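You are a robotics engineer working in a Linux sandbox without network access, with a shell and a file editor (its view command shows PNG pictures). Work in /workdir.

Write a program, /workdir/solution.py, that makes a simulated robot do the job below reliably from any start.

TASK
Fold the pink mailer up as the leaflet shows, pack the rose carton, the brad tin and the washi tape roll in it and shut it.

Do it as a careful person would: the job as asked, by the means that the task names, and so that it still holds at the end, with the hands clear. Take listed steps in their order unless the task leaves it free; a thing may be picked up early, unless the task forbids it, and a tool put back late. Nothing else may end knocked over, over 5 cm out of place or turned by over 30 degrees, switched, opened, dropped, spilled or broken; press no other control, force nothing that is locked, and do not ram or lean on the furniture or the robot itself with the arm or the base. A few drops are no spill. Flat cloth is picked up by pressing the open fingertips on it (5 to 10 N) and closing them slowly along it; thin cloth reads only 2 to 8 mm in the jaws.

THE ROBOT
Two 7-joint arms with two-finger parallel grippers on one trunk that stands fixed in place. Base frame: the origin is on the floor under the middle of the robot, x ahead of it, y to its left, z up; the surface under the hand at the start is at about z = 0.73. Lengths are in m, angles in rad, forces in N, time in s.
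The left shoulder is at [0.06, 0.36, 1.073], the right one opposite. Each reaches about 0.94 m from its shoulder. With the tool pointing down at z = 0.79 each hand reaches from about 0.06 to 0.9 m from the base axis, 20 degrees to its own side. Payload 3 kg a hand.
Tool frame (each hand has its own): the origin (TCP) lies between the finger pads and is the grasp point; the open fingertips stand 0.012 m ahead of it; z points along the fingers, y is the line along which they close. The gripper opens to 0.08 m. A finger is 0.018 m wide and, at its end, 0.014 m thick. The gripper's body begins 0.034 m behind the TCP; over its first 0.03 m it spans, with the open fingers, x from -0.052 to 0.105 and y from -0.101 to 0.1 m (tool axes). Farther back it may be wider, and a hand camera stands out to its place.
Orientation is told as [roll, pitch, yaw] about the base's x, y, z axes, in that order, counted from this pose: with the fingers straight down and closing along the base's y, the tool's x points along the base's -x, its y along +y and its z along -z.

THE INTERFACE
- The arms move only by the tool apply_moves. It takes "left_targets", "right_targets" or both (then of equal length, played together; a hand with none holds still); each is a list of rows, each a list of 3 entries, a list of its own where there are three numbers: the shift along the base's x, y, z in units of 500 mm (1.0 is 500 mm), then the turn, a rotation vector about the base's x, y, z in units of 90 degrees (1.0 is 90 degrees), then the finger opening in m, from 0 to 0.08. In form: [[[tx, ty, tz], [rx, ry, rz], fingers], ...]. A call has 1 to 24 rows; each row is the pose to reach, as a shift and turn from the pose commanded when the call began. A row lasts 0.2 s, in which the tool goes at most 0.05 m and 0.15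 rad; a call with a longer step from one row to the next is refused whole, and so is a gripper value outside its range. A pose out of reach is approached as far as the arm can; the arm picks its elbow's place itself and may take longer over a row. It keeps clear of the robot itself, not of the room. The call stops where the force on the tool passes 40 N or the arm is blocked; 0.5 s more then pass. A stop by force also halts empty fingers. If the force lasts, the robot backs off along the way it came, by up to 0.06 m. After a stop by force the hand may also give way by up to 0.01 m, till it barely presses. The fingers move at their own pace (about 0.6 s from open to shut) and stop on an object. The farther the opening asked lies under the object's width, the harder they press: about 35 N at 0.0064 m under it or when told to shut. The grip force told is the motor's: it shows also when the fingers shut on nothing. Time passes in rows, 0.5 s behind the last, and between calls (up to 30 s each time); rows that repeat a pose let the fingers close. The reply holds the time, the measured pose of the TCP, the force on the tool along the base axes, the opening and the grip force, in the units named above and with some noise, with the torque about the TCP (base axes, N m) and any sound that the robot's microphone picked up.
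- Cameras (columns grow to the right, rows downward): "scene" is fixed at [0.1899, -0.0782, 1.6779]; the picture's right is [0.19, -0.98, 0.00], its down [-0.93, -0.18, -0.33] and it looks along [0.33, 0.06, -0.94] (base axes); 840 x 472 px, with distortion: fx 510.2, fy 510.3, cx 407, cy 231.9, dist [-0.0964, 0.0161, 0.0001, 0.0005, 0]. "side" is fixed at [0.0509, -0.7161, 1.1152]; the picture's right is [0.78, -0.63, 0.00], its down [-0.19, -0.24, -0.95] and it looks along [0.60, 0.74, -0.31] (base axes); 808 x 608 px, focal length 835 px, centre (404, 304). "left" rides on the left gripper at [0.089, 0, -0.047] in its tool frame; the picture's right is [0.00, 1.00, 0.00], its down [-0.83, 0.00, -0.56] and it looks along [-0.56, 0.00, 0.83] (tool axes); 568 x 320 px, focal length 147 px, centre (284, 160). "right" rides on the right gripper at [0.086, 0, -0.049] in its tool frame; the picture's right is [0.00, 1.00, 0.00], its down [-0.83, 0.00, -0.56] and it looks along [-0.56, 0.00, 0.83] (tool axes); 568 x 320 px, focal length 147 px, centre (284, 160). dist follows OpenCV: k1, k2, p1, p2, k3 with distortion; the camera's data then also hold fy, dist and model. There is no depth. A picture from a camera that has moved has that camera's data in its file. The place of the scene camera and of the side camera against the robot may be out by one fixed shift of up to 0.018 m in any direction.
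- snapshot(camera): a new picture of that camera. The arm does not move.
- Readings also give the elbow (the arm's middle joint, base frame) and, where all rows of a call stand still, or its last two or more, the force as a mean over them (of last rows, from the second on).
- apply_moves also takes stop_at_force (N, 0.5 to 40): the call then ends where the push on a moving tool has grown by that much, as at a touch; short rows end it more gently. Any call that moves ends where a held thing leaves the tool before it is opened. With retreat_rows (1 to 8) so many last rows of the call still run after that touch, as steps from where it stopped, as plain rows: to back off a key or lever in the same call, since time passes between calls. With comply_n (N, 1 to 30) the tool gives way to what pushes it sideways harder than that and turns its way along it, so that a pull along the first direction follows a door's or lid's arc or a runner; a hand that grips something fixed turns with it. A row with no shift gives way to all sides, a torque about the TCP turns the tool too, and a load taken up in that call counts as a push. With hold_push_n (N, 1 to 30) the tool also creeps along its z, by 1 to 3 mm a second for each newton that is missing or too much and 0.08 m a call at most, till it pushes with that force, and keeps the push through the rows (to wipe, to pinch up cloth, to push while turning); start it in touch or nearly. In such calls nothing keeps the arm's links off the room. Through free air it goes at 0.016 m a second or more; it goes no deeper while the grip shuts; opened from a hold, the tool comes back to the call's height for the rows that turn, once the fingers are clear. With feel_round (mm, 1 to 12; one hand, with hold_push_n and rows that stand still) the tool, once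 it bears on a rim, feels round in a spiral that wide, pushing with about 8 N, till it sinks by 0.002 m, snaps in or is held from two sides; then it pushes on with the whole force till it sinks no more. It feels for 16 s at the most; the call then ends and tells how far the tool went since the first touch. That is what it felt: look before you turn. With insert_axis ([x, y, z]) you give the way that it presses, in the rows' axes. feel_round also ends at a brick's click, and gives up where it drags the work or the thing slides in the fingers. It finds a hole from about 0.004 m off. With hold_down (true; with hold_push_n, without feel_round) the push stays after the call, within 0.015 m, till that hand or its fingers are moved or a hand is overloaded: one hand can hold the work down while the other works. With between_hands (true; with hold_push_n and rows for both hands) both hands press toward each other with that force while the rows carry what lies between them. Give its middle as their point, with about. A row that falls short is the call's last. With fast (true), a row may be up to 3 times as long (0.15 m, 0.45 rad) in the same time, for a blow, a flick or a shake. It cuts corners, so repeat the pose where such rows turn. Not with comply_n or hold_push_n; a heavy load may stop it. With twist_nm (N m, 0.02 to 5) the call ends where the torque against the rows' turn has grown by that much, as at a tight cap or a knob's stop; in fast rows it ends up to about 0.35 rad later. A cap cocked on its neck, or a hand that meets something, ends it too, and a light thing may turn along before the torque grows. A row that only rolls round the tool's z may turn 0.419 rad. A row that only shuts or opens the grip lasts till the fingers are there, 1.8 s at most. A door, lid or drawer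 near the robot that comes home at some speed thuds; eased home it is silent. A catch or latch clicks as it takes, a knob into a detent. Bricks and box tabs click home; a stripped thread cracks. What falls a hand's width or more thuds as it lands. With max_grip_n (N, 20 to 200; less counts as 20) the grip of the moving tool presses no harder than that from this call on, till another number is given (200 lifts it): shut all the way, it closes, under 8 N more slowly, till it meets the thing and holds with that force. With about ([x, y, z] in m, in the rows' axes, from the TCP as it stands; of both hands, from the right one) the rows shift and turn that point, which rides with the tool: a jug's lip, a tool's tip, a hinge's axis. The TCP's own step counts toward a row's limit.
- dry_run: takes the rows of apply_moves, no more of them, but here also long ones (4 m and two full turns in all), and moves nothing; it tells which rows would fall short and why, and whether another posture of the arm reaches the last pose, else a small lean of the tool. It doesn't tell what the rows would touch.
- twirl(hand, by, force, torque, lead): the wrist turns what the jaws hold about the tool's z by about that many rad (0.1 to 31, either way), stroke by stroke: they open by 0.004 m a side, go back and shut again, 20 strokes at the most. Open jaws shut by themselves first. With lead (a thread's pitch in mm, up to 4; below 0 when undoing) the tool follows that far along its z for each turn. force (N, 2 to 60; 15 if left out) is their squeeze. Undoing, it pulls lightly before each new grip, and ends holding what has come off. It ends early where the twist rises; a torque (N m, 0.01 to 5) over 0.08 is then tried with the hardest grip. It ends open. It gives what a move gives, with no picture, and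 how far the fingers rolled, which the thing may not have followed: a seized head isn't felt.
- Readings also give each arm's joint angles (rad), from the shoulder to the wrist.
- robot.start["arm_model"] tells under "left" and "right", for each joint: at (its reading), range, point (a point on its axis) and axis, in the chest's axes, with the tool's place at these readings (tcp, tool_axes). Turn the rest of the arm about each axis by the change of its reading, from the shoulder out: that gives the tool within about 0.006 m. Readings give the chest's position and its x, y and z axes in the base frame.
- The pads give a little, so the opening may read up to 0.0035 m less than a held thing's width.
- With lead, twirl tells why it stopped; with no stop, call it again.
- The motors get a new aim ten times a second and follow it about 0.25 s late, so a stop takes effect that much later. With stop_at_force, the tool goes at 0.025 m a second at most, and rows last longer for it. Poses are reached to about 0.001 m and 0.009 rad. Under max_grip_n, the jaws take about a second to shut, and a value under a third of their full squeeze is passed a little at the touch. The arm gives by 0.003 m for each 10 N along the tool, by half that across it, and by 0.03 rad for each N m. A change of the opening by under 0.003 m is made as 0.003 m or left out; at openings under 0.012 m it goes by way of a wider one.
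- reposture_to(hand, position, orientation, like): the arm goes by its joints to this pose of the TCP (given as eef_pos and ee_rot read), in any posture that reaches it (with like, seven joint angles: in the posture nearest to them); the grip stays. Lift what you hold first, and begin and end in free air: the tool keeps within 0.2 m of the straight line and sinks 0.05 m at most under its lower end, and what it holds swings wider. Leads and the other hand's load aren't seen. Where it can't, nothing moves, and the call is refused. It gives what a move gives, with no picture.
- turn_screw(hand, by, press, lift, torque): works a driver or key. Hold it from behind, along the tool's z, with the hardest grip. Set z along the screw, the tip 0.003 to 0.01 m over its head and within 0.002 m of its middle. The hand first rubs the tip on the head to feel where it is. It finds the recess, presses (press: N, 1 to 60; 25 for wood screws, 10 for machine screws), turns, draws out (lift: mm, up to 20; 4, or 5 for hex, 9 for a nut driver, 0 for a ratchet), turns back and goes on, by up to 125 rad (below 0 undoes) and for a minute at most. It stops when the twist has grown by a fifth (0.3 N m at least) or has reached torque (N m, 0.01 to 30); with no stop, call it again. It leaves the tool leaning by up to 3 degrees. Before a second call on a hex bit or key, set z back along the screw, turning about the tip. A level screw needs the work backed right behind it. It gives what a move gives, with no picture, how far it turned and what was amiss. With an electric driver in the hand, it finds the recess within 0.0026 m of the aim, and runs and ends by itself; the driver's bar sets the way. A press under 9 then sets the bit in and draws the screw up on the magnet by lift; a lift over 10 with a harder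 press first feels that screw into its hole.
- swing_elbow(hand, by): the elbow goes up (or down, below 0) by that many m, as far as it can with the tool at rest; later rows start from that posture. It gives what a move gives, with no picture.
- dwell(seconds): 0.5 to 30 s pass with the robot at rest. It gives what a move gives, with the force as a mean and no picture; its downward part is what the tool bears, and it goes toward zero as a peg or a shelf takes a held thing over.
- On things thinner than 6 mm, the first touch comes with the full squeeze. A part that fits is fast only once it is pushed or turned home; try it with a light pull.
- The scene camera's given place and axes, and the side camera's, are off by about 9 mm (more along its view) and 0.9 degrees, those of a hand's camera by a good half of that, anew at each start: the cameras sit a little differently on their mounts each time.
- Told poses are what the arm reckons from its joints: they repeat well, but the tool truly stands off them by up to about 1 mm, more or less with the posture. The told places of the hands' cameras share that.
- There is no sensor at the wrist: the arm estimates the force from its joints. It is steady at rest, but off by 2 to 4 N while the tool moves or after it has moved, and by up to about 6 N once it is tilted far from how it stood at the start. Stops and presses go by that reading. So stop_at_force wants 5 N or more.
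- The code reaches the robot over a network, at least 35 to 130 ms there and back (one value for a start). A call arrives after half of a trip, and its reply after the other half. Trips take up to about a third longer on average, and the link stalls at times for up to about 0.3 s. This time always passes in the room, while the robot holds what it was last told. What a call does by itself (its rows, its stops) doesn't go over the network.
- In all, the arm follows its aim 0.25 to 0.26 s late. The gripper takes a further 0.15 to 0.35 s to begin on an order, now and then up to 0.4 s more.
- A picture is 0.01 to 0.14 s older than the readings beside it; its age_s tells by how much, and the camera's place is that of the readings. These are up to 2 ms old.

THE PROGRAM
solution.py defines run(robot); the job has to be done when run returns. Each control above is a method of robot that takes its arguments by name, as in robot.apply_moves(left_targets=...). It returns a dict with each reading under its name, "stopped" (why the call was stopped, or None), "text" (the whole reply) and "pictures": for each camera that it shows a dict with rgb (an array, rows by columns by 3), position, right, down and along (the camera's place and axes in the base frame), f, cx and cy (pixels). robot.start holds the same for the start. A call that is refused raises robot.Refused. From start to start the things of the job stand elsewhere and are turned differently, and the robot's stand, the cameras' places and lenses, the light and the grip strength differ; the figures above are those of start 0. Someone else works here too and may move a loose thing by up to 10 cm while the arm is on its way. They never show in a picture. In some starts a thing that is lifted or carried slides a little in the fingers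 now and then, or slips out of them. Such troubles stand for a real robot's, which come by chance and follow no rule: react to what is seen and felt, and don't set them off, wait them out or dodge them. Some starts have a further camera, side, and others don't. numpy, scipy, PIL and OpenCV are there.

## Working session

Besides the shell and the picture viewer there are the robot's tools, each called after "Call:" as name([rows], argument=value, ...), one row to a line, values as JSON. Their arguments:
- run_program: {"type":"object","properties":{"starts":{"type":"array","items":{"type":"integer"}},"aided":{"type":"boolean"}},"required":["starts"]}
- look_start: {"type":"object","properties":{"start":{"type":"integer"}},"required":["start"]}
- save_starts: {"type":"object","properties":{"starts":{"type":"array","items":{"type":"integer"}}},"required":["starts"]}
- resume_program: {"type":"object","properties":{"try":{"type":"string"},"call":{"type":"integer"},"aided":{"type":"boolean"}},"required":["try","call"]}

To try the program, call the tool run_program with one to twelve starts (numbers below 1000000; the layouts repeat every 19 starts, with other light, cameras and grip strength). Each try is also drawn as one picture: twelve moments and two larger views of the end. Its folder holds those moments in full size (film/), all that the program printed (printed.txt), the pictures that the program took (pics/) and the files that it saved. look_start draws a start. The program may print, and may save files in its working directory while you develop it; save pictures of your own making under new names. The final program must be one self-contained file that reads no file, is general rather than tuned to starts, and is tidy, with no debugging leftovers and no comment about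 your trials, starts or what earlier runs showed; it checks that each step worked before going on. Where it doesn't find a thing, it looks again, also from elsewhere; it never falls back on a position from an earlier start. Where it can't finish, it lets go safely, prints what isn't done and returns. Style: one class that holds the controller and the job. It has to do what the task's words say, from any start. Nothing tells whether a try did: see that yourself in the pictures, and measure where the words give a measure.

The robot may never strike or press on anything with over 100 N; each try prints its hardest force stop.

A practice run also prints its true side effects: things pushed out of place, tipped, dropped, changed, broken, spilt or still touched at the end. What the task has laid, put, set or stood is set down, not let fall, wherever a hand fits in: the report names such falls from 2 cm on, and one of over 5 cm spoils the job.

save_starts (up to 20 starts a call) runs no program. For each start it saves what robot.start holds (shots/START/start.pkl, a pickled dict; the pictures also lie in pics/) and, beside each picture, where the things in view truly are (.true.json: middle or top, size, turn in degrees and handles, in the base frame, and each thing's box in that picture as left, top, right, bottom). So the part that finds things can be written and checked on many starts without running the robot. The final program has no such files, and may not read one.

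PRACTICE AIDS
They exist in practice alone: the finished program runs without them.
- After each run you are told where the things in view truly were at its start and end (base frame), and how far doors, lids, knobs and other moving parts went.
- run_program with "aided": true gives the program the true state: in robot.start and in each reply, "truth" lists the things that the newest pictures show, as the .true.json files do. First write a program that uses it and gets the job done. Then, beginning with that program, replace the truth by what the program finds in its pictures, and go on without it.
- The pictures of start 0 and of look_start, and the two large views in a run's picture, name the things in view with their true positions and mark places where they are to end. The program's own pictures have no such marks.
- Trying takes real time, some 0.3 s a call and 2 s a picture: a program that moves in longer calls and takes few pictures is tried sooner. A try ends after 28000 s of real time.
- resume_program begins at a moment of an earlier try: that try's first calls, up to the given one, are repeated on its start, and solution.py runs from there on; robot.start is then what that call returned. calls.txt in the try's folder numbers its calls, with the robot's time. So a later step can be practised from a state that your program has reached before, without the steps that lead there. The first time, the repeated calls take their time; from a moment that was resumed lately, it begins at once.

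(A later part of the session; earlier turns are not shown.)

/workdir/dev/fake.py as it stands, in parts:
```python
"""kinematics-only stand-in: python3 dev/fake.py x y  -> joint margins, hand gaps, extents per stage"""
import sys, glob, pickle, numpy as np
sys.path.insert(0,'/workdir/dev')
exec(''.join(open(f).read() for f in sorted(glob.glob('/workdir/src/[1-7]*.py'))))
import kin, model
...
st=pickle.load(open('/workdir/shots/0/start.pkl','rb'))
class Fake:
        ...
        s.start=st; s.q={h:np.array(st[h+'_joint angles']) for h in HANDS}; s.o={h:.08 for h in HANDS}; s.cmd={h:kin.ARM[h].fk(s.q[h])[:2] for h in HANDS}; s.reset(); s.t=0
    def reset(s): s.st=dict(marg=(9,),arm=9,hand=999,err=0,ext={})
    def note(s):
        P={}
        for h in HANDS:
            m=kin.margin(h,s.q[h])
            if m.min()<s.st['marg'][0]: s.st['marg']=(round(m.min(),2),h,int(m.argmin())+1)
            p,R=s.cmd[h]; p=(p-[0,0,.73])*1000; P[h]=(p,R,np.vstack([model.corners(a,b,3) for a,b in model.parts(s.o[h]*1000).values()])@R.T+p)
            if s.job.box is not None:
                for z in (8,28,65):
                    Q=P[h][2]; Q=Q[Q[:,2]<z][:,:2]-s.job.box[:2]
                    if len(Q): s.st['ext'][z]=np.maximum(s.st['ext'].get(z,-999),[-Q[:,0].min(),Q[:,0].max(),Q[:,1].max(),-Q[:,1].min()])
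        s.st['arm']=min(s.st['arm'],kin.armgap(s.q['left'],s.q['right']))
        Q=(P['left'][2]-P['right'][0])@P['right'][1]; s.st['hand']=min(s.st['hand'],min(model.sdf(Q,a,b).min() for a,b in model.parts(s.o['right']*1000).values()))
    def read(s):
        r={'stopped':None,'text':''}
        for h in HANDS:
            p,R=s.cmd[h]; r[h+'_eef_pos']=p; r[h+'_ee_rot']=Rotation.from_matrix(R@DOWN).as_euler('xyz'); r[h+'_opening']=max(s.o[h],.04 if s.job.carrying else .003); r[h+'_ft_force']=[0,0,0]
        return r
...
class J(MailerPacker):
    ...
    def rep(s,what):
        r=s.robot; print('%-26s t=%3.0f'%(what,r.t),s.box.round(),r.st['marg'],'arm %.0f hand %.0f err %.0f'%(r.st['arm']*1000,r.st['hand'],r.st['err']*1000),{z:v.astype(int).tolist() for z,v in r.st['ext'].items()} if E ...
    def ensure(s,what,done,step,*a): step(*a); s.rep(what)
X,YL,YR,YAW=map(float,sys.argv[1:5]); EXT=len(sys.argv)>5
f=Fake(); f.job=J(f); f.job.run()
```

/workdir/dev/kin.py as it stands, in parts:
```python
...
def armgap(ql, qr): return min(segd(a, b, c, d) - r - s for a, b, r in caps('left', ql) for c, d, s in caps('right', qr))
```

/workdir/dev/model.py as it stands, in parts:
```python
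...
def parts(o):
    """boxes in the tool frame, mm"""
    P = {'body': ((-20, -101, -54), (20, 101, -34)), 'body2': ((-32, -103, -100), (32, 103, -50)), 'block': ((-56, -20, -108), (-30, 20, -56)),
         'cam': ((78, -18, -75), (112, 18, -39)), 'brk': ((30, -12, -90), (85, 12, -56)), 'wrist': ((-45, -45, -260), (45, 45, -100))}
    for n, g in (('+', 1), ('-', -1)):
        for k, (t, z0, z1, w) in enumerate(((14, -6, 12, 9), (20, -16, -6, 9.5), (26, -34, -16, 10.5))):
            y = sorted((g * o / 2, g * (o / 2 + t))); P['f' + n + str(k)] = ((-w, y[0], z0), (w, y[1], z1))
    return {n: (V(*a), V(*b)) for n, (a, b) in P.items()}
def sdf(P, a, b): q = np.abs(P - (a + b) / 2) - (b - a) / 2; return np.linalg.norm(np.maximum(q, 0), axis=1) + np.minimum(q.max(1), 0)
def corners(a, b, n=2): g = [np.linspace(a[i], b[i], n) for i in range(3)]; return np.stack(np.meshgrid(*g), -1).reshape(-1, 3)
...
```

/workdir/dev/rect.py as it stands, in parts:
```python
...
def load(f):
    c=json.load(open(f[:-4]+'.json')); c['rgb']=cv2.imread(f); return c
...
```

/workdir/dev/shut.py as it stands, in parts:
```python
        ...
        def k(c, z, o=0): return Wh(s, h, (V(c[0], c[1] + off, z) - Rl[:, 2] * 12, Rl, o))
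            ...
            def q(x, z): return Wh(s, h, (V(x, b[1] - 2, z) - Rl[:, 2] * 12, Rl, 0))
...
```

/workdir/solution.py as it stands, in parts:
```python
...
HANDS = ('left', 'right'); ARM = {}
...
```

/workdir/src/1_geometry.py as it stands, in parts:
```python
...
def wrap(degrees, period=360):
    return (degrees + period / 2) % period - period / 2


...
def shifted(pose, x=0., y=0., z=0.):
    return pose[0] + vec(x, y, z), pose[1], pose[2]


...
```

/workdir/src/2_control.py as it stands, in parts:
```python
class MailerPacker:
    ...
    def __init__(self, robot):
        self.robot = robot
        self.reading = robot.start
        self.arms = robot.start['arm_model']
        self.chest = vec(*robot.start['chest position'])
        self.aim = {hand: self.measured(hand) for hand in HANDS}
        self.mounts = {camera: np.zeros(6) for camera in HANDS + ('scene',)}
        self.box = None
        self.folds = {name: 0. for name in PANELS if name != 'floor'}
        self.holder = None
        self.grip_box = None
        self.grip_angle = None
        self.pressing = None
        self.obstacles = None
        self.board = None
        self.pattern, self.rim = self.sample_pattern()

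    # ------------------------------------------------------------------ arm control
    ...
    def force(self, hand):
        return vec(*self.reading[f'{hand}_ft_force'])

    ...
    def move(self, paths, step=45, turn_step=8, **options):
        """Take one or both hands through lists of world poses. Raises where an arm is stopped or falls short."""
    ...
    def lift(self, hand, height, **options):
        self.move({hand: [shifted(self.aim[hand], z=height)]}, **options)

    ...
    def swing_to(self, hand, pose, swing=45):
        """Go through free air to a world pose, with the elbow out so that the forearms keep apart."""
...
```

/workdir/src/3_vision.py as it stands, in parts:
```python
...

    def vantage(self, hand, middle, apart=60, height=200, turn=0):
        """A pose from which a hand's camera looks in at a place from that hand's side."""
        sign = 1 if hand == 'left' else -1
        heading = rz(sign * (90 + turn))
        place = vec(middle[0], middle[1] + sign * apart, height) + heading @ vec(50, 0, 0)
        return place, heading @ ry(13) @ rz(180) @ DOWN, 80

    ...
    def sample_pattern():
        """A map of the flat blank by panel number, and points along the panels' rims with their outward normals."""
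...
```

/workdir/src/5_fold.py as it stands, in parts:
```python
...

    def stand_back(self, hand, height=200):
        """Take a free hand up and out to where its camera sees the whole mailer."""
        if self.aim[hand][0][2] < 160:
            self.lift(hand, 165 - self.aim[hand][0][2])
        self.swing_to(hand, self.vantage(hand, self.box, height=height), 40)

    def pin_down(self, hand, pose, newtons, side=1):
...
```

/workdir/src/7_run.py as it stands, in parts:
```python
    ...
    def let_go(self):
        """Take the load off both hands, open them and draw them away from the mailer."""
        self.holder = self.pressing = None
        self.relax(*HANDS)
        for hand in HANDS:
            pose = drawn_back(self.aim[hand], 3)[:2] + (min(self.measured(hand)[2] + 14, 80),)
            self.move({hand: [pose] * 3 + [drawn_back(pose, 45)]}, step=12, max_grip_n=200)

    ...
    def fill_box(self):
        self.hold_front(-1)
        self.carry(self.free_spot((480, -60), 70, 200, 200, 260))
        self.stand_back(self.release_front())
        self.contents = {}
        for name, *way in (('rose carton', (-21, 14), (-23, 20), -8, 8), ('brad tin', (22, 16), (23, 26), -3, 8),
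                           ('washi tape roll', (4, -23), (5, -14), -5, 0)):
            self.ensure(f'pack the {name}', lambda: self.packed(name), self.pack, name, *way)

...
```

```bash
cd /workdir; python3 - <<'E'
s=open('dev/fake.py').read()
s=s.replace("exec(''.join(open(f).read() for f in sorted(glob.glob('/workdir/src/[1-7]*.py'))))",
"""SRC=''.join(open(f).read() for f in sorted(glob.glob('/workdir/src/[1-7]*.py'))); LINES=SRC.split('\\n')
exec(compile(SRC,'SOL','exec'))
import traceback
def site():
    fr=[f for f in traceback.extract_stack() if f.filename=='SOL' and f.name not in ('run','move','go','swing_to','fold_box','fill_box','shut_box','lift')]
    return ' > '.join('%s:%d'%(f.name,f.lineno) for f in fr)+'  | '+(LINES[fr[-1].lineno-1].strip()[:80] if fr else '')""")
s=s.replace("def reset(s): s.st=dict(marg=(9,),arm=9,hand=999,err=0,ext={})","def reset(s): s.st=dict(marg=(9,),arm=9,hand=999,err=0,ext={}); s.warn={}")
s=s.replace("            if m.min()<s.st['marg'][0]: s.st['marg']=(round(m.min(),2),h,int(m.argmin())+1)",
"            if m.min()<s.st['marg'][0]: s.st['marg']=(round(float(m.min()),2),h,int(m.argmin())+1)\n            if m.min()<.15: k=('j%d %s'%(m.argmin()+1,h),site()); s.warn[k]=min(s.warn.get(k,9),m.min())")
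s=s.replace("        s.st['arm']=min(s.st['arm'],kin.armgap(s.q['left'],s.q['right']))\n",
"        g=kin.armgap(s.q['left'],s.q['right']); s.st['arm']=min(s.st['arm'],g)\n        if g<.04: k=('arm',site()); s.warn[k]=min(s.warn.get(k,99),g*1000)\n")
s=s.replace("s.st['hand']=min(s.st['hand'],min(model.sdf(Q,a,b).min() for a,b in model.parts(s.o['right']*1000).values()))",
"g=min(model.sdf(Q,a,b).min() for a,b in model.parts(s.o['right']*1000).values()); s.st['hand']=min(s.st['hand'],g)\n        if g<25: k=('hand',site()); s.warn[k]=min(s.warn.get(k,99),g)")
s=s.replace("if EXT else ''); r.reset()","if EXT else '')\n        for k,v in r.warn.items(): print('      !',k[0],'%.2f'%v,k[1])\n        r.reset()")
s=s.replace("model.corners(a,b,3)","model.corners(a,b,5)")
open('dev/fake.py','w').write(s)
E
time python3 dev/fake.py 475 170 -420 -40; sed -n 1,80p dev/kin.py
```

```text
find                       t= 15 [ 475. -125.  -40.] (0.15, 'right', 4) arm 228 hand 99 err 0 
      ! j4 right 0.15   | 
turn the blank             t= 46 [ 475.  -45. -180.] (0.51, 'left', 4) arm 41 hand -4 err 0 
      ! hand -3.69 turn_blank:800 > stand_back:696  | self.swing_to(hand, self.vantage(hand, self.box, height=height), 40)
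      ! hand -3.69 turn_blank:800 > stand_back:695  | self.lift(hand, 165 - self.aim[hand][0][2])
raise the front wall       t= 93 [ 475.  -45. -180.] (0.51, 'right', 4) arm 60 hand 9 err 0 
      ! hand 16.22 raise_front:826  | self.go('left', [by_edge(50, -.2)], step=2)
      ! hand 9.07 raise_front:827  | self.go('left', arc + [by_edge(48, 47), by_edge(70, 50)])
      ! hand 10.00 raise_front:830  | self.go('left', [pushing(angle) for angle in sweep(15, 143, 4) + sweep(143, 60, 
raise the back wall        t=166 [ 475.  -45. -180.] (0.33, 'right', 4) arm 90 hand 16 err 0 
      ! hand 15.51 raise_back:889  | self.go('right', bend + [by_wing(a, interp(a, (72, 155), (-22, -72))) for a in s
fold the right ears in     t=211 [495. -60. -90.] (0.33, 'right', 4) arm 64 hand 12 err 0 
      ! hand 11.52 fold_ears:922  | self.go(hand, [at_back(angle) for angle in sweep(0, 143, 5) + sweep(143, 75, 8)]
      ! hand 24.22 fold_ears:924  | self.go(hand, [at_front(angle) for angle in sweep(0, 143, 5) + sweep(143, 60, 8)
fold the left ears in      t=260 [ 495. -120.  -90.] (0.1, 'left', 6) arm 111 hand 11 err 0 
      ! j6 left 0.10 fold_ears:919 > present:768 > hold_front:734 > release_front:746 > lean_front:725 > move_holder:722  | self.move({SIDES[-self.holder]: [self.world(pose, self.holder, self.grip_box) fo
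      ! j6 left 0.10 fold_ears:919 > present:768 > hold_front:734 > release_front:748 > move_holder:722  | self.move({SIDES[-self.holder]: [self.world(pose, self.holder, self.grip_box) fo
      ! hand 11.25 fold_ears:922  | self.go(hand, [at_back(angle) for angle in sweep(0, 143, 5) + sweep(143, 75, 8)]
      ! hand 24.46 fold_ears:924  | self.go(hand, [at_front(angle) for angle in sweep(0, 143, 5) + sweep(143, 60, 8)
raise the left wall        t=286 [ 495. -115.  -90.] (0.44, 'left', 4) arm 190 hand 67 err 0 
raise the right wall       t=326 [495. -60. -90.] (0.29, 'right', 4) arm 176 hand 67 err 0 
roll the right wall in     t=376 [495. -60. -90.] (0.4, 'right', 4) arm 102 hand 18 err 0 
      ! hand 17.85 roll_side_in:1005  | self.go(hand, [tucking(heading) for heading in sweep(180, 248, 4) + sweep(248, 2
      ! hand 24.47 roll_side_in:1006  | self.press_down(hand, 16, 10, step=2.5)
      ! hand 24.47 roll_side_in:1008  | self.move({hand: jaws(self.aim[hand], 15, 15, 15)})
      ! hand 24.65 roll_side_in:1011  | self.move({hand: jaws(shifted(self.aim[hand], z=2), 22, 30)})
      ! hand 24.15 roll_side_in:1012  | self.lift(hand, 60, step=20)
      ! hand 24.15 roll_side_in:1014 > let_up:708  | self.lift(hand, 12, step=4)
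      ! hand 24.15 roll_side_in:1015 > stand_back:695  | self.lift(hand, 165 - self.aim[hand][0][2])
roll the left wall in      t=414 [ 495. -115.  -90.] (0.43, 'right', 4) arm 98 hand 3 err 0 
      ! hand 2.78 roll_side_in:1005  | self.go(hand, [tucking(heading) for heading in sweep(180, 248, 4) + sweep(248, 2
      ! hand 9.10 roll_side_in:1006  | self.press_down(hand, 16, 10, step=2.5)
      ! hand 9.10 roll_side_in:1008  | self.move({hand: jaws(self.aim[hand], 15, 15, 15)})
      ! hand 10.21 roll_side_in:1009  | self.press_down(hand, 18, 22, step=2)
      ! hand 9.38 roll_side_in:1011  | self.move({hand: jaws(shifted(self.aim[hand], z=2), 22, 30)})
      ! hand 8.88 roll_side_in:1012  | self.lift(hand, 60, step=20)
      ! hand 10.93 roll_side_in:1017 > move_holder:722  | self.move({SIDES[-self.holder]: [self.world(pose, self.holder, self.grip_box) fo
pack the rose carton       t=452 [480. -60. -90.] (0.27, 'left', 7) arm 4 hand -22 err 0 
      ! hand 16.96 pack:1064  | self.go('left', [holding(over, 100)], step=30)
      ! hand 16.96 pack:1068  | self.go('left', [holding(over, 100), holding(over, 30)], step=25)
      ! hand 19.14 pack:1071  | self.go('left', [loose] * 3 + [shifted(loose, z=85)], step=20)
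      ! hand 4.87 pack:1073  | self.go('left', [holding((22, 26), 60), holding((22, 26), 15)], step=20)
      ! arm 25.55 pack:1073  | self.go('left', [holding((22, 26), 60), holding((22, 26), 15)], step=20)
      ! hand 9.18 pack:1074  | self.go('left', [holding((-4.5, 26), 15)], step=5)
      ! hand 2.42 pack:1075  | self.go('left', [holding((6, 26), 15), holding((6, 26), 100)], step=30)
      ! arm 35.88 pack:1075  | self.go('left', [holding((6, 26), 15), holding((6, 26), 100)], step=30)
      ! arm 35.88 pack:1076  | self.move({'left': [self.aim['left']]}, max_grip_n=200)
      ! hand 2.42 pack:1076  | self.move({'left': [self.aim['left']]}, max_grip_n=200)
      ! arm 4.06 pack:1077 > overlook:1031  | self.swing_to('left', touching((place[0], place[1] + 30, height), axes, (89, 0, 
      ! hand -21.55 pack:1077 > overlook:1031  | self.swing_to('left', touching((place[0], place[1] + 30, height), axes, (89, 0, 
pack the brad tin          t=478 [480. -60. -90.] (0.51, 'right', 4) arm 4 hand -24 err 0 
      ! arm 4.06 pack:1054 > find_thing:1039 > overlook:1031  | self.swing_to('left', touching((place[0], place[1] + 30, height), axes, (89, 0, 
      ! hand -16.43 pack:1054 > find_thing:1039 > overlook:1031  | self.swing_to('left', touching((place[0], place[1] + 30, height), axes, (89, 0, 
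      ! arm 20.69 pack:1064  | self.go('left', [holding(over, 100)], step=30)
      ! hand 6.17 pack:1064  | self.go('left', [holding(over, 100)], step=30)
      ! arm 20.69 pack:1068  | self.go('left', [holding(over, 100), holding(over, 30)], step=25)
      ! hand 4.41 pack:1068  | self.go('left', [holding(over, 100), holding(over, 30)], step=25)
      ! arm 39.63 pack:1069  | self.go('left', [holding(over, 17), holding(goal, 16.5), holding(goal, 15.2)], s
      ! hand 3.94 pack:1069  | self.go('left', [holding(over, 17), holding(goal, 16.5), holding(goal, 15.2)], s
      ! hand 1.42 pack:1071  | self.go('left', [loose] * 3 + [shifted(loose, z=85)], step=20)
      ! arm 18.50 pack:1071  | self.go('left', [loose] * 3 + [shifted(loose, z=85)], step=20)
      ! arm 18.50 pack:1076  | self.move({'left': [self.aim['left']]}, max_grip_n=200)
      ! hand 1.83 pack:1076  | self.move({'left': [self.aim['left']]}, max_grip_n=200)
      ! arm 4.06 pack:1077 > overlook:1031  | self.swing_to('left', touching((place[0], place[1] + 30, height), axes, (89, 0, 
      ! hand -24.37 pack:1077 > overlook:1031  | self.swing_to('left', touching((place[0], place[1] + 30, height), axes, (89, 0, 
pack the washi tape roll   t=504 [480. -60. -90.] (0.51, 'right', 4) arm 4 hand -22 err 0 
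      ! arm 4.06 pack:1054 > find_thing:1039 > overlook:1031  | self.swing_to('left', touching((place[0], place[1] + 30, height), axes, (89, 0, 
      ! hand -16.43 pack:1054 > find_thing:1039 > overlook:1031  | self.swing_to('left', touching((place[0], place[1] + 30, height), axes, (89, 0, 
      ! arm 39.90 pack:1064  | self.go('left', [holding(over, 100)], step=30)
      ! hand -4.00 pack:1064  | self.go('left', [holding(over, 100)], step=30)
      ! arm 39.90 pack:1068  | self.go('left', [holding(over, 100), holding(over, 30)], step=25)
      ! hand -4.00 pack:1068  | self.go('left', [holding(over, 100), holding(over, 30)], step=25)
      ! hand 20.81 pack:1069  | self.go('left', [holding(over, 17), holding(goal, 16.5), holding(goal, 15.2)], s
      ! hand -4.56 pack:1071  | self.go('left', [loose] * 3 + [shifted(loose, z=85)], step=20)
      ! arm 37.38 pack:1071  | self.go('left', [loose] * 3 + [shifted(loose, z=85)], step=20)
      ! arm 37.38 pack:1076  | self.move({'left': [self.aim['left']]}, max_grip_n=200)
      ! hand -4.56 pack:1076  | self.move({'left': [self.aim['left']]}, max_grip_n=200)
      ! arm 4.06 pack:1077 > overlook:1031  | self.swing_to('left', touching((place[0], place[1] + 30, height), axes, (89, 0, 
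      ! hand -21.86 pack:1077 > overlook:1031  | self.swing_to('left', touching((place[0], place[1] + 30, height), axes, (89, 0, 
fold the flaps             t=574 [480. -60. -90.] (-0.43, 'left', 6) arm 4 hand -16 err 0 
      ! arm 4.06 fold_flaps:1127  | self.swing_to('left', self.world(self.on_lid(lid, drawn_back(by_wing(0, 50), 70)
      ! hand -16.43 fold_flaps:1127  | self.swing_to('left', self.world(self.on_lid(lid, drawn_back(by_wing(0, 50), 70)
      ! j6 right -0.23 fold_flaps:1142 > flatten_wing:1120  | go(side, -35, [by_wing(a) for a in sweep(0, 75, 9) + [62, 49, 36]] + jaws(by_win
      ! j6 left -0.43 fold_flaps:1143 > flatten_wing:1120  | go(side, -35, [by_wing(a) for a in sweep(0, 75, 9) + [62, 49, 36]] + jaws(by_win
shut the lid               t=618 [480. -60. -90.] (0.5, 'right', 2) arm 18 hand -7 err 0 
      ! hand 22.73 shut_lid:1175  | self.go('right', [astride(46, 0, -92, 70), astride(46, 30, -94, 69), astride(46,
      ! hand 22.50 shut_lid:1177  | self.go('right', [wedging(interp(tuck, (38, 108), (46, 54)), tuck) for tuck in [
      ! hand 22.50 shut_lid:1178  | self.go('right', [wedging(angle, 108) for angle in sweep(54, 70, 2.4)])
      ! hand 22.50 shut_lid:1179  | self.go('right', [astride(71, 44, -44), astride(72, 50, -56), astride(74, 50, -7
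      ! hand 22.50 shut_lid:1180  | self.go('left', [pin(58)], -1, step=4)
      ! hand -6.62 shut_lid:1189 > stand_back:696  | self.swing_to(hand, self.vantage(hand, self.box, height=height), 40)
      ! arm 18.31 shut_lid:1189 > stand_back:696  | self.swing_to(hand, self.vantage(hand, self.box, height=height), 40)
      ! arm 18.31 shut_lid:1189 > stand_back:695  | self.lift(hand, 165 - self.aim[hand][0][2])
      ! hand -6.63 shut_lid:1189 > stand_back:695  | self.lift(hand, 165 - self.aim[hand][0][2])
The mailer is folded, packed and shut.
import numpy as np, pickle
from scipy.spatial.transform import Rotation as Rot
R0 = np.diag([-1., 1., -1.])
def rod(a, t):
    K = np.array([[0, -a[2], a[1]], [a[2], 0, -a[0]], [-a[1], a[0], 0]]); return np.eye(3) + np.sin(t) * K + (1 - np.cos(t)) * K @ K
def rx(a): return rod((1, 0, 0), np.radians(a))
def ry(a): return rod((0, 1, 0), np.radians(a))
def rz(a): return rod((0, 0, 1), np.radians(a))
class Arm:
    def __init__(s, m, chest=(0, 0, 1.0731)):
        s.at = np.array(m['at']); s.lim = np.array(m['range']); s.pt = np.array(m['point']) + chest; s.ax = np.array(m['axis']); s.ax /= np.linalg.norm(s.ax, axis=1)[:, None]
        s.tcp = np.array(m['tcp']) + chest; s.R = Rot.from_matrix(np.array(m['tool_axes']).T).as_matrix()
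    def fk(s, q):
        R = np.eye(3); t = np.zeros(3); P = []; A = []
        for i in range(7):
            P.append(R @ s.pt[i] + t); A.append(R @ s.ax[i]); Q = rod(s.ax[i], q[i] - s.at[i]); t = t + R @ (s.pt[i] - Q @ s.pt[i]); R = R @ Q
        return R @ s.tcp + t, R @ s.R, np.array(P), np.array(A)
    def ik(s, p, R, q, it=30, lock3=None):
        q = q.copy()
        for _ in range(it):
            c, Q, P, A = s.fk(q); e = np.r_[p - c, .3 * Rot.from_matrix(R @ Q.T).as_rotvec()]
            if np.linalg.norm(e) < 2e-4: break
            J = np.vstack([np.cross(A, c - P).T, .3 * A.T])
            if lock3 is not None: J[:, 2] = 0; q[2] = lock3
            d = J.T @ np.linalg.solve(J @ J.T + 1e-4 * np.eye(6), e); q += d * min(1, .4 / np.abs(d).max())
        return q, np.linalg.norm(e)
    def follow(s, q, p1, R1, n=8, **kw):
        p0, Q0, _, _ = s.fk(q); w = Rot.from_matrix(R1 @ Q0.T).as_rotvec()
        for k in range(1, n + 1): q, e = s.ik(p0 + (p1 - p0) * k / n, Rot.from_rotvec(w * k / n).as_matrix() @ Q0, q, **kw)
        return q, e
st = pickle.load(open('/workdir/shots/0/start.pkl', 'rb'))
ARM = {h: Arm(st['arm_model'][h]) for h in ('left', 'right')}
SH = {'left': np.array([.06, .36, 1.073]), 'right': np.array([.06, -.36, 1.073])}
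def swivel(h, q):
    c, R, P, A = ARM[h].fk(q); u = P[5] - SH[h]; u /= np.linalg.norm(u); up = np.array([0, 0, 1.]) - u * u[2]; up /= np.linalg.norm(up)
    out = np.cross(up, u) * (1 if h == 'left' else -1); e = P[3] - SH[h]
    return np.degrees(np.arctan2(e @ out, e @ up))
def solve(h, p, R, sw, q=None):
    """IK with the elbow swung out by sw degrees"""
    a = ARM[h]
    if q is None:
        q = np.array([.1, .4, -.0, 2.2, 0, .6, 0.]); c, Q, _, _ = a.fk(q); w = Rot.from_matrix(R @ Q.T).as_rotvec()
        s0 = swivel(h, q)
        for k in range(1, 9): q, e = solve(h, c + (p - c) * k / 8, Rot.from_rotvec(w * k / 8).as_matrix() @ Q, s0 + (sw - s0) * min(1, k / 4), q)
        q[6] = (q[6] + 3.93) % (2 * np.pi) - 3.93
        return q, e
    q = q.copy()
    for _ in range(25):
        c, Q, P, A = a.fk(q); s0 = swivel(h, q); e = np.r_[p - c, .3 * Rot.from_matrix(R @ Q.T).as_rotvec(), .003 * (sw - s0)]
        if np.linalg.norm(e) < 3e-4: break
        J = np.vstack([np.cross(A, c - P).T, .3 * A.T, [.003 * (swivel(h, q + 1e-4 * np.eye(7)[i]) - s0) / 1e-4 if i < 4 else 0 for i in range(7)]])
        d = J.T @ np.linalg.solve(J @ J.T + 1e-4 * np.eye(7), e); q += d * min(1, .3 / np.abs(d).max())
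    return q, np.linalg.norm(e)
def margin(h, q): return np.minimum(q - ARM[h].lim[:, 0], ARM[h].lim[:, 1] - q)
def segd(a, b, c, d):
    t = np.linspace(0, 1, 12)[:, None]; P = a + (b - a) * t; u = d - c; s = np.clip((P - c) @ u / (u @ u + 1e-12), 0, 1)[:, None]; return np.linalg.norm(P - c - s * u, axis=1).min()
def caps(h, q):
    c, R, P, A = ARM[h].fk(np.array(q)); sg = -1 if h == 'left' else 1; W = P[5]; n = A[5] * sg; f = A[4] * sg; z = R[:, 2]; J = c - .208 * z
    return [(W + .085 * n, W + .06 * n - .22 * f, .05), (W, W + .04 * n, .055), (J - .02 * z, J + .07 * z, .05), (W, J, .05), (W - .22 * f, P[3], .065)]
def armgap(ql, qr): return min(segd(a, b, c, d) - r - s for a, b, r in caps('left', ql) for c, d, s in caps('right', qr))
real	0m7.986s
user	0m7.992s
sys	0m0.049s
```

```bash
cd /workdir; head -c 2500 runs/047_start13/printed.txt; ls runs/047_start13 runs/047_start13/pics | head -30; python3 - <<'E'
import json,glob
for i in range(19):
    d=json.load(open(f'shots/{i}/pics/000_scene.true.json'))
    names={t['name']:t for t in d['things']}
    o=[(n,t.get('centre'),t.get('size'),t.get('yaw')) for n,t in names.items() if 'mailer' not in n and n not in('rose carton','brad tin','washi tape roll')]
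    print(i,names['pink mailer']['centre'][:2],names['pink mailer']['yaw'],o)
E
```

```text
post left [-0.74  0.98  0.99  2.02  0.61  0.8  -1.64] [-0.74  0.99  0.99  2.02  0.59  0.8  -1.63] err 0.0002  t=501
held t=507 {'lid': -15.3, 'tuck flap': 1.2, 'left lid wing': -0.8, 'right lid wing': -0.0} [0.493, -0.063, 0.731] -89.0 0
     [ 0.  1. -1.] [-0.  1.  1.] 0.0029 0.03
post right [-0.52  0.83  1.23  1.72 -0.62  1.39 -0.7 ] [-0.5   0.79  1.2   1.72 -0.58  1.37 -0.72] err 0.0005  t=510
tuck creased t=521 {'lid': -28.2, 'tuck flap': 38.3, 'left lid wing': -0.4, 'right lid wing': -0.0} [0.492, -0.062, 0.731] -89.0 0
     [-1.  3.  2.] [-0.  1. -1.] 0.0029 0.0247
post right [-0.96  1.    0.97  1.99  0.42  1.02 -1.56] [-0.96  1.    0.97  1.99  0.42  1.02 -1.56] err 0.0004  t=525
wing creased t=538 {'lid': -35.2, 'tuck flap': 38.2, 'left lid wing': -0.6, 'right lid wing': 33.9} [0.493, -0.062, 0.732] -89.0 0
     [ 1.  2. -1.] [ 1.  2. -0.] 0.0029 0.0247
wing 94 t=543 {'lid': -34.9, 'tuck flap': 38.2, 'left lid wing': -0.3, 'right lid wing': 92.3} [0.492, -0.061, 0.732] -90.0 0
     [ 1.  5. -1.] [ 1. -2. -1.] 0.0029 0.0458
wing flat t=547 {'lid': -35.2, 'tuck flap': 38.2, 'left lid wing': 0.7, 'right lid wing': 172.0} [0.491, -0.061, 0.732] -90.0 1
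     [ 1.  4. -2.] [ 1. -0. -0.] 0.0029 0.006
wing creased t=555 {'lid': -35.0, 'tuck flap': 38.2, 'left lid wing': 34.3, 'right lid wing': 172.0} [0.492, -0.059, 0.733] -92.0 1
     [ 2.  2. -1.] [ 2.  0. -1.] 0.0247 0.0058
wing 94 t=560 {'lid': -34.9, 'tuck flap': 38.2, 'left lid wing': 99.5, 'right lid wing': 172.0} [0.493, -0.058, 0.732] -92.0 0
     [ 2.  4. -1.] [ 0. -2.  0.] 0.0458 0.0058
wing flat t=564 {'lid': -35.4, 'tuck flap': 38.2, 'left lid wing': 172.0, 'right lid wing': 172.0} [0.492, -0.06, 0.732] -91.0 0
     [ 2.  4. -2.] [-1. -2. -1.] 0.0065 0.006
rest t=566 {'lid': -32.1, 'tuck flap': 38.1, 'left lid wing': 92.1, 'right lid wing': 103.6} [0.492, -0.06, 0.731] -92.0 0
     [ 2.  0. -2.] [ 1. -1. -1.] 0.0557 0.0559
post right [ 0.04  1.16  0.87  0.81 -0.27  2.04 -0.81] [ 0.03  1.15  0.87  0.82 -0.26  2.04 -0.81] err 0.0002  t=572
over t=573 {'lid': -32.1, 'tuck flap': 38.1, 'left lid wing': 92.1, 'right lid wing': 103.6} [0.492, -0.06, 0.731] -92.0 0
     [-2.  0. -3.] [ 2. -0. -0.] 0.9604
post left [-0.81  0.83  1.01  2.41  1.29  0.72  0.34] [-0.82  0.83  1.02  2.41  1.28  0.71  0.35] err 0.0006  t=576
pin 4 t=584 {'lid': -32.1, 'tuck flap': 38.1, 'left lid wing': 91.9, 'right lid wing': 103.5} [0.492, -0.06, 0.731] -92.0 0
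     [-0.  2. 14.] [ 1. -1. -1.] 0.9606
on t=586 {'lid': -32.1runs/047_start13:
calls.txt
film
film.png
pics
printed.txt
solution.py

runs/047_start13/pics:
468_scene.json
468_scene.png
469_left.json
469_left.png
470_scene.json
470_scene.png
474_left.json
474_left.png
476_scene.json
476_scene.png
482_scene.json
482_scene.png
483_right.json
483_right.png
491_scene.json
491_scene.png
492_right.json
492_right.png
495_right.json
495_right.png
497_scene.json
0 [0.452, -0.186] -123.0 [('small project board', [0.576, 0.162, 0.733], [0.14, 0.28, 0.006], 16.0)]
1 [0.561, -0.198] -61.0 [('small project board', [0.68, 0.209, 0.733], [0.14, 0.28, 0.006], 50.0)]
2 [0.393, -0.012] -97.0 [('small project board', [0.479, 0.271, 0.733], [0.14, 0.28, 0.006], -101.0)]
3 [0.376, -0.173] -69.0 [('small project board', [0.536, 0.151, 0.733], [0.14, 0.28, 0.006], 54.0)]
4 [0.571, -0.229] 133.0 [('small project board', [0.687, 0.129, 0.733], [0.14, 0.28, 0.006], 167.0)]
5 [0.463, -0.127] -36.0 [('small project board', [0.529, 0.231, 0.733], [0.14, 0.28, 0.006], -90.0)]
6 [0.463, -0.129] -77.0 [('small project board', [0.511, 0.231, 0.733], [0.14, 0.28, 0.006], 122.0)]
7 [0.542, -0.197] -74.0 [('small project board', [0.64, 0.201, 0.733], [0.14, 0.28, 0.006], 45.0)]
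8 [0.42, -0.23] -39.0 [('small project board', [0.479, 0.134, 0.733], [0.14, 0.28, 0.006], 86.0)]
9 [0.523, -0.247] -114.0 [('small project board', [0.544, 0.114, 0.733], [0.14, 0.28, 0.006], 180.0)]
10 [0.334, -0.061] -78.0 [('small project board', [0.472, 0.301, 0.733], [0.14, 0.28, 0.006], -2.0)]
11 [0.486, -0.184] 154.0 [('small project board', [0.483, 0.154, 0.733], [0.14, 0.28, 0.006], -142.0)]
12 [0.421, -0.175] -114.0 [('small project board', [0.489, 0.194, 0.733], [0.14, 0.28, 0.006], -100.0)]
13 [0.475, -0.059] -173.0 [('small project board', [0.471, 0.317, 0.733], [0.14, 0.28, 0.006], -11.0)]
14 [0.479, -0.14] -40.0 [('small project board', [0.497, 0.263, 0.733], [0.14, 0.28, 0.006], 150.0)]
15 [0.501, -0.248] -101.0 [('small project board', [0.615, 0.121, 0.733], [0.14, 0.28, 0.006], -148.0)]
16 [0.371, -0.012] -91.0 []
17 [0.426, -0.082] -173.0 [('small project board', [0.486, 0.258, 0.733], [0.14, 0.28, 0.006], 171.0)]
18 [0.526, -0.192] -74.0 [('small project board', [0.551, 0.156, 0.733], [0.14, 0.28, 0.006], 65.0)]
```

View /workdir/shots/13/pics/000_scene.png

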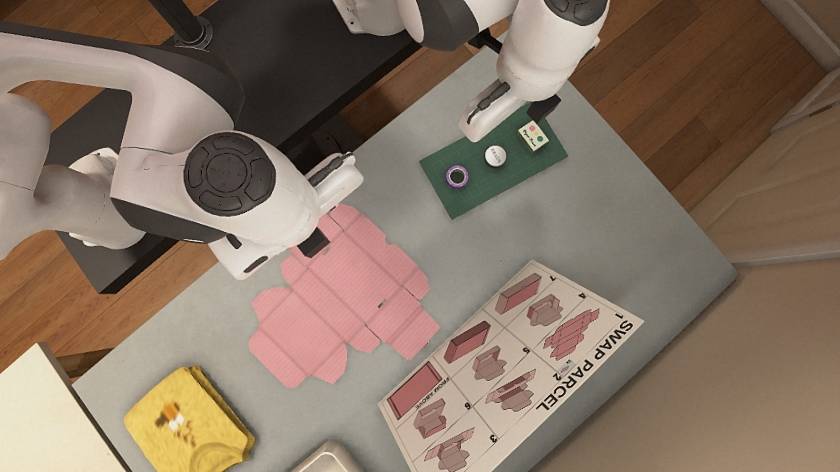

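```bash
cd /workdir; head -12 runs/049_start13/calls.txt; tail -5 runs/049_start13/calls.txt; df -h /workdir | tail -1; du -sh runs; cat runs/047_start13/pics/469_left.json; sed -n 1,40p dev/lib.py
```

```text
1 3.0 s reposture_to
2 3.8 s apply_moves
3 7.2 s reposture_to
4 8.0 s apply_moves
5 9.6 s apply_moves
6 10.9 s apply_moves
7 12.1 s apply_moves
8 13.1 s apply_moves
9 14.1 s apply_moves
10 15.1 s apply_moves
11 16.1 s apply_moves
12 17.1 s apply_moves
532 620.5 s snapshot
533 641.1 s dwell
534 641.2 s snapshot
535 641.3 s snapshot
536 641.4 s snapshot
/dev/vda        252G  2.3G   79G   3% /
739M	runs
{"position": [0.4059, 0.1589, 0.9789], "right": [0.0043, 1.0, 0.0009], "down": [0.8281, -0.0041, 0.5606], "along": [0.5605, -0.0017, -0.8281], "f": 146.8, "cx": 284.0, "cy": 160.0, "age_s": 0.032}import numpy as np, cv2, json, pickle, time
from scipy.spatial.transform import Rotation as Rot
np.set_printoptions(precision=4, suppress=True, linewidth=200)
R0 = np.diag([-1., 1., -1.])
def rx(a): return Rot.from_euler('x', a, degrees=True).as_matrix()
def ry(a): return Rot.from_euler('y', a, degrees=True).as_matrix()
def rz(a): return Rot.from_euler('z', a, degrees=True).as_matrix()
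def V(*a): return np.array(a, float)
HANDS = ('left', 'right'); ARM = {}
class Lib:
    def __init__(s, robot):
        s.r = robot; s.last = robot.start; s.cmd = {}; s.T = {}; s.n = 0
        for h in HANDS:
            p, R = s.pose(h); s.cmd[h] = [p, R, s.last[h + '_opening']]
        s.take(robot.start)
        if 'arm_model' in robot.start: ARM.update({h: Arm(robot.start['arm_model'][h]) for h in HANDS})
        else: ARM.update({h: Arm(m) for h, m in pickle.load(open('/workdir/shots/0/start.pkl', 'rb'))['arm_model'].items()})
    def take(s, rep):
        if 'left_eef_pos' in rep: s.last = rep
        t = rep.get('truth')
        if t:
            if isinstance(t, dict):
                for v in t.values():
                    if isinstance(v, dict): v = v.get('things', [])
                    if isinstance(v, list):
                        for x in v: s.T[x['name']] = x
            else:
                for x in t: s.T[x['name']] = x
        return rep
    def pose(s, h):
        return np.array(s.last[h + '_eef_pos'], float), Rot.from_euler('xyz', s.last[h + '_ee_rot']).as_matrix() @ R0
    def force(s, h): return np.array(s.last[h + '_ft_force'])
    def sync(s, h): s.cmd[h][0], s.cmd[h][1] = s.pose(h)
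    def snap(s, cam):
        rep = s.take(s.r.snapshot(camera=cam)); return rep['pictures'][cam]
    def path(s, step=0.045, astep=0.14, **kw):
        """left=/right= lists of (p,R,opening) keyframes of equal length"""
        keys = {h: kw.pop(h) for h in HANDS if h in kw}
        cur = {h: list(s.cmd[h]) for h in keys}; rows = {h: [] for h in keys}
        for i in range(len(next(iter(keys.values())))):
```

```bash
cd /workdir; python3 - <<'E'
import re
def sub(f,a,b,n=1):
    s=open(f).read(); assert a in s,(f,a); open(f,'w').write(s.replace(a,b) if n==0 else s.replace(a,b,n))
sub('src/3_vision.py','def vantage(self, hand, middle, apart=60, height=200, turn=0)','def vantage(self, hand, middle, apart=125, height=200, turn=0)')
sub('src/5_fold.py','''    def stand_back(self, hand, height=200):
        """Take a free hand up and out to where its camera sees the whole mailer."""
        if self.aim[hand][0][2] < 160:
            self.lift(hand, 165 - self.aim[hand][0][2])
        self.swing_to(hand, self.vantage(hand, self.box, height=height), 40)
''','''    def stand_back(self, *hands):
        """Take free hands up and out to where their cameras see the whole mailer."""
        rise = {hand: [shifted(self.aim[hand], z=165 - self.aim[hand][0][2])] for hand in hands
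                if self.aim[hand][0][2] < 160}
        if rise:
            self.move(rise)
        for hand in hands:
            self.swing_to(hand, self.vantage(hand, self.box), 40)
''') if 'def stand_back' in open('src/5_fold.py').read() else None
E
grep -n "stand_back" src/*.py
```

```text
src/5_fold.py:3:    def stand_back(self, *hands):
src/5_fold.py:48:            self.stand_back(self.release_front())
src/5_fold.py:114:            self.stand_back(hand)
src/5_fold.py:148:            self.stand_back(hand)
src/5_fold.py:209:            self.stand_back(hand)
src/5_fold.py:240:        self.stand_back(hand)
src/5_fold.py:264:        self.stand_back(hand)
src/5_fold.py:329:            self.stand_back(SIDES[-side])
src/5_fold.py:334:        self.stand_back(hand)
src/6_shut.py:127:            self.stand_back(hand)
src/6_shut.py:167:            self.stand_back(hand)
src/7_run.py:14:            self.stand_back(hand, 240)
src/7_run.py:48:        self.stand_back(self.release_front())
```

```bash
cd /workdir; python3 - <<'E'
import re,glob
for f in glob.glob('src/*.py'):
    s=open(f).read()
    s=re.sub(r'for hand in HANDS:\n +self\.stand_back\(hand(, 240)?\)','self.stand_back(*HANDS)',s)
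    open(f,'w').write(s)
s=open('src/2_control.py').read()
s=s.replace("        self.board = None\n","        self.board = None\n        self.contents = {}\n")
open('src/2_control.py','w').write(s)
s=open('src/7_run.py').read()
s=s.replace("        self.contents = {}\n","")
open('src/7_run.py','w').write(s)
E
cat > dev/hook.py <<'E'


# ====================================================================== DEV HOOK (not in the final program)
import pickle, time, base64, traceback
np.set_printoptions(precision=1, suppress=True, linewidth=220)
TN = {'front': 'front wall', 'back': 'back wall', 'lid': 'lid', 'tuck': 'tuck flap'}
for _h in HANDS:
    TN.update({f'{_h} front ear': f'{_h} front ear', f'{_h} back ear': f'{_h} back ear', f'{_h} wing': f'{_h} lid wing',
               f'{_h} outer': f'{_h} outer wall', f'{_h} top': f'{_h} wall top', f'{_h} inner': f'{_h} inner wall'})
def short(n): return ''.join(w[0].upper() for w in n.split()[:-1]) + n.split()[-1][:3]
def pack_shot(shot):
    d = dict(shot); d['rgb'] = cv2.imencode('.png', shot['rgb'])[1].tobytes(); return d
class Proxy:
    def __init__(s, r): s.r, s.n, s.start, s.Refused, s.T, s.t, s.peak = r, 0, r.start, r.Refused, {}, 0, 0
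    def __getattr__(s, name):
        def call(**k):
            s.n += 1
            rep = getattr(s.r, name)(**k)
            if name == 'snapshot':
                s.shot = rep['pictures'][k['camera']]; t = rep.get('truth') or []
                if isinstance(t, dict): t = [x for v in t.values() for x in (v.get('things', []) if isinstance(v, dict) else v if isinstance(v, list) else [])]
                s.T.update({x['name']: x for x in t})
            else:
                s.t = rep.get('clock', s.t)
                where = ' '.join('%s:%d' % (f.name, f.lineno) for f in traceback.extract_stack()[-6:-1] if f.name not in ('move', 'go', 'ensure', 'run', 'call', 'lift'))
                if rep['stopped']: print('   #%d STOP %s [%s]' % (s.n, rep['stopped'][:150], where))
                if 'heard' in rep['text']: print('   #%d %s' % (s.n, rep['text'][rep['text'].index('heard'):][:50].split('\n')[0]))
                f = [np.linalg.norm(rep[h + '_ft_force']) for h in HANDS]
                if max(f) > 26: print('   #%d force %s [%s]' % (s.n, np.round(f), where))
            return rep
        return call
class Dev(MailerPacker):
    def __init__(s, robot):
        p = Proxy(robot)
        if DEV.get('state'):
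            st = pickle.loads(base64.b64decode(DEV['state'])); p.n = st.pop('call'); s.skip = st.pop('what')
            s.__dict__.update(st); s.robot = p; s.pattern, s.rim = s.sample_pattern()
        else: super().__init__(p); s.skip = None
        s.shots = []
    def picture(s, camera):
        v = super().picture(camera); s.shots.append((camera, pack_shot(s.robot.shot), v['hands'])); v['shot'] = s.shots[-1]; return v
    def truth(s, extra=('scene',)):
        if not DEV.get('aided'): return None
        for c in extra: s.robot.snapshot(camera=c)
        T = s.robot.T; b = T.get('pink mailer')
        box = None if b is None else vec(b['centre'][0] * 1000, b['centre'][1] * 1000, s.box[2] + wrap(b['yaw'] - s.box[2]) if s.box is not None else b['yaw'])
        return dict(box=box, tilt=b and b['tilt'], folds={k: T['pink mailer ' + n]['now'] for k, n in TN.items() if 'pink mailer ' + n in T},
                    things={n: vec(T[n]['centre'][0] * 1000, T[n]['centre'][1] * 1000, T[n]['yaw'], T[n]['centre'][2] * 1000 - 730, T[n]['tilt']) for n in THINGS if n in T})
    def dump(s, kind, **d): pickle.dump(dict(d, mounts=s.mounts, call=s.robot.n), open('%s_%04d.pkl' % (kind, s.robot.n), 'wb'))
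    def peek(s, tag, *cams):
        s.robot.T = {}; t = s.truth(cams or ('scene', 'left', 'right'))
        if t: print('   peek', tag, '#%d' % s.robot.n, t['box'] - s.box, t['tilt'], ' '.join('%s %.0f' % (short(k), v) for k, v in t['folds'].items() if abs(v) > 2), s.force('left').round(), s.force('right').round())
    def look(s, *loose, **k):
        s.robot.T = {}; s.shots = []; before = s.box.copy(), dict(s.folds); err = None; t0 = time.process_time()
        try: super().look(*loose, **k)
        except RuntimeError as e: err = e
        dt = time.process_time() - t0; t = s.truth(); caller = traceback.extract_stack()[-2].name
        s.dump('look', shots=s.shots, before=before, after=(s.box.copy(), dict(s.folds)), loose=loose, kw=k, truth=t, caller=caller)
        line = '  #%d t=%.0f %s %.1fs q=%.2f %s' % (s.robot.n, s.robot.t, caller, dt, s.quality, 'FAILED' if err else '')
        if t and t['box'] is not None:
            d = s.box - t['box']; bad = {n: s.folds[n] - v for n, v in t['folds'].items() if abs(s.folds[n] - v) > 4}
            print(line, t['box'], 'tilt %d' % t['tilt'] if t['tilt'] else '', 'moved', t['box'] - before[0], 'err', d, '|', ' '.join('%s %.0f' % (short(n), t['folds'][n]) for n in (loose if len(loose) < 9 else t['folds']) if n in t['folds']), '|', ' '.join('%s %.0f%+.0f' % (short(n), t['folds'][n], e) for n, e in bad.items()))
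            if DEV.get('override') and (err or np.abs(d).max() > 3 or any(abs(e) > 7 for e in bad.values())):
                print('     OVERRIDE'); err = None; s.folds.update(t['folds'])
                if np.abs(d).max() > 2: s.box = t['box']
        else: print(line, s.box, 'moved', s.box - before[0], ' '.join('%s %.0f' % (short(n), s.folds[n]) for n in loose))
        if err: raise err
    def fit_model(s, *a, **k): s.quality = super().fit_model(*a, **k); return s.quality
    def find_blank(s):
        if s.skip: return
        s.quality = 0; t0 = time.process_time()
        try: super().find_blank()
        finally:
            t = s.truth(); s.dump('find', shots=s.shots, box=s.box, truth=t)
            print('found', s.box, 'q=%.2f' % s.quality, '%.0fs' % (time.process_time() - t0), t and t['box'], {k: v.round(1).tolist() for k, v in s.mounts.items()}, s.board)
    def spot_things(s, view, middle, size, floor, *a, **k):
        f = super().spot_things(view, middle, size, floor, *a, **k); s.robot.T = {}; t = s.truth((view['camera'], 'scene'))
        s.dump('spot', shots=[view['shot']], middle=middle, size=size, floor=floor, found=f, truth=t, box=s.box)
        near = {n: v for n, v in (t['things'] if t else {}).items() if np.abs(v[:2] - middle[:2]).max() < size / 2 - 20 and abs(v[3] - floor - 10) < 2}
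        print('  #%d spot %d' % (s.robot.n, size), {n.split()[-1]: (v - t['things'][n][:3]).round(1).tolist() if t and n in t['things'] else v.round().tolist() for n, v in f.items()}, 'missing', [n for n in near if n not in f])
        if DEV.get('override') and t and (set(near) - set(f) or any(n in t['things'] and np.abs(f[n][:2] - t['things'][n][:2]).max() > 4 for n in f)):
            print('     OVERRIDE'); f = {n: v[:3] for n, v in near.items()}
        return f
    def ensure(s, what, done, step, *a):
        if s.skip and what != s.skip: return
        s.skip = None
        if DEV.get('until') == what: raise SystemExit
        st = {k: v for k, v in s.__dict__.items() if k not in ('robot', 'pattern', 'rim', 'shots', 'skip')}
        st['reading'] = {k: v for k, v in st['reading'].items() if k not in ('pictures', 'truth')}
        pickle.dump(dict(st, call=s.robot.n, what=what), open('state_%04d_%s.pkl' % (s.robot.n, what.replace(' ', '_')), 'wb'))
        print('== #%d t=%.0f %s' % (s.robot.n, s.robot.t, what)); super().ensure(what, done, step, *a)
    def recover(s):
        s.peek('trouble')
        if DEV.get('norecover'): raise SystemExit
        super().recover()
def run(robot):
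    try: Dev(robot).run()
    except SystemExit: print('dev end')
E
cat > dev/b.py <<'E'
"""python3 dev/b.py [final | aided override norecover until=... state=PATH]"""
import sys, glob, base64
src=''.join(open(f).read()+('\n' if i<6 else '') for i,f in enumerate(sorted(glob.glob('/workdir/src/[1-7]*.py'))))
src=src.replace('\n\n\n\nclass','\n\n\nclass').replace('\n\n\n    # ---','\n\n    # ---')
if sys.argv[1:]!=['final']:
    D={}
    for a in sys.argv[1:]:
        k,_,v=a.partition('='); D[k]=v or True
    if 'state' in D:
        f=glob.glob(D['state'])[0]; print('resume at',f); D['state']=base64.b64encode(open(f,'rb').read()).decode()
    src+='\n\nDEV = %r\n'%D+open('/workdir/dev/hook.py').read()
open('/workdir/solution.py','w').write(src)
compile(src,'solution.py','exec')
E
python3 dev/fake.py 475 170 -420 -40 | grep -v "hand [12][0-9]\.\|hand 9\."
```

```text
find                       t= 15 [ 475. -125.  -40.] (0.15, 'right', 4) arm 228 hand 99 err 0 
      ! j4 right 0.15   | 
turn the blank             t= 46 [ 475.  -45. -180.] (0.45, 'right', 4) arm 106 hand 26 err 0 
raise the front wall       t= 92 [ 475.  -45. -180.] (0.45, 'right', 4) arm 60 hand 9 err 0 
raise the back wall        t=165 [ 475.  -45. -180.] (0.33, 'right', 4) arm 90 hand 16 err 0 
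fold the right ears in     t=210 [495. -60. -90.] (0.33, 'right', 4) arm 64 hand 12 err 0 
fold the left ears in      t=260 [ 495. -120.  -90.] (0.1, 'left', 6) arm 111 hand 11 err 0 
      ! j6 left 0.10 fold_ears:920 > present:772 > hold_front:738 > release_front:750 > lean_front:729 > move_holder:726  | self.move({SIDES[-self.holder]: [self.world(pose, self.holder, self.grip_box) fo
      ! j6 left 0.10 fold_ears:920 > present:772 > hold_front:738 > release_front:752 > move_holder:726  | self.move({SIDES[-self.holder]: [self.world(pose, self.holder, self.grip_box) fo
raise the left wall        t=286 [ 495. -115.  -90.] (0.44, 'left', 4) arm 190 hand 67 err 0 
raise the right wall       t=325 [495. -60. -90.] (0.29, 'right', 4) arm 190 hand 67 err 0 
roll the right wall in     t=376 [495. -60. -90.] (0.4, 'right', 4) arm 102 hand 18 err 0 
roll the left wall in      t=413 [ 495. -115.  -90.] (0.43, 'right', 4) arm 98 hand 3 err 0 
      ! hand 2.78 roll_side_in:1006  | self.go(hand, [tucking(heading) for heading in sweep(180, 248, 4) + sweep(248, 2
      ! hand 8.88 roll_side_in:1013  | self.lift(hand, 60, step=20)
pack the rose carton       t=451 [480. -60. -90.] (0.27, 'left', 7) arm 69 hand 23 err 0 
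pack the brad tin          t=477 [480. -60. -90.] (0.46, 'right', 4) arm 69 hand 20 err 0 
pack the washi tape roll   t=503 [480. -60. -90.] (0.46, 'right', 4) arm 69 hand 23 err 0 
fold the flaps             t=572 [480. -60. -90.] (-0.43, 'left', 6) arm 69 hand 23 err 0 
      ! j6 right -0.23 fold_flaps:1143 > flatten_wing:1121  | go(side, -35, [by_wing(a) for a in sweep(0, 75, 9) + [62, 49, 36]] + jaws(by_win
      ! j6 left -0.43 fold_flaps:1144 > flatten_wing:1121  | go(side, -35, [by_wing(a) for a in sweep(0, 75, 9) + [62, 49, 36]] + jaws(by_win
shut the lid               t=616 [480. -60. -90.] (0.46, 'right', 4) arm 83 hand 22 err 0 
The mailer is folded, packed and shut.
```

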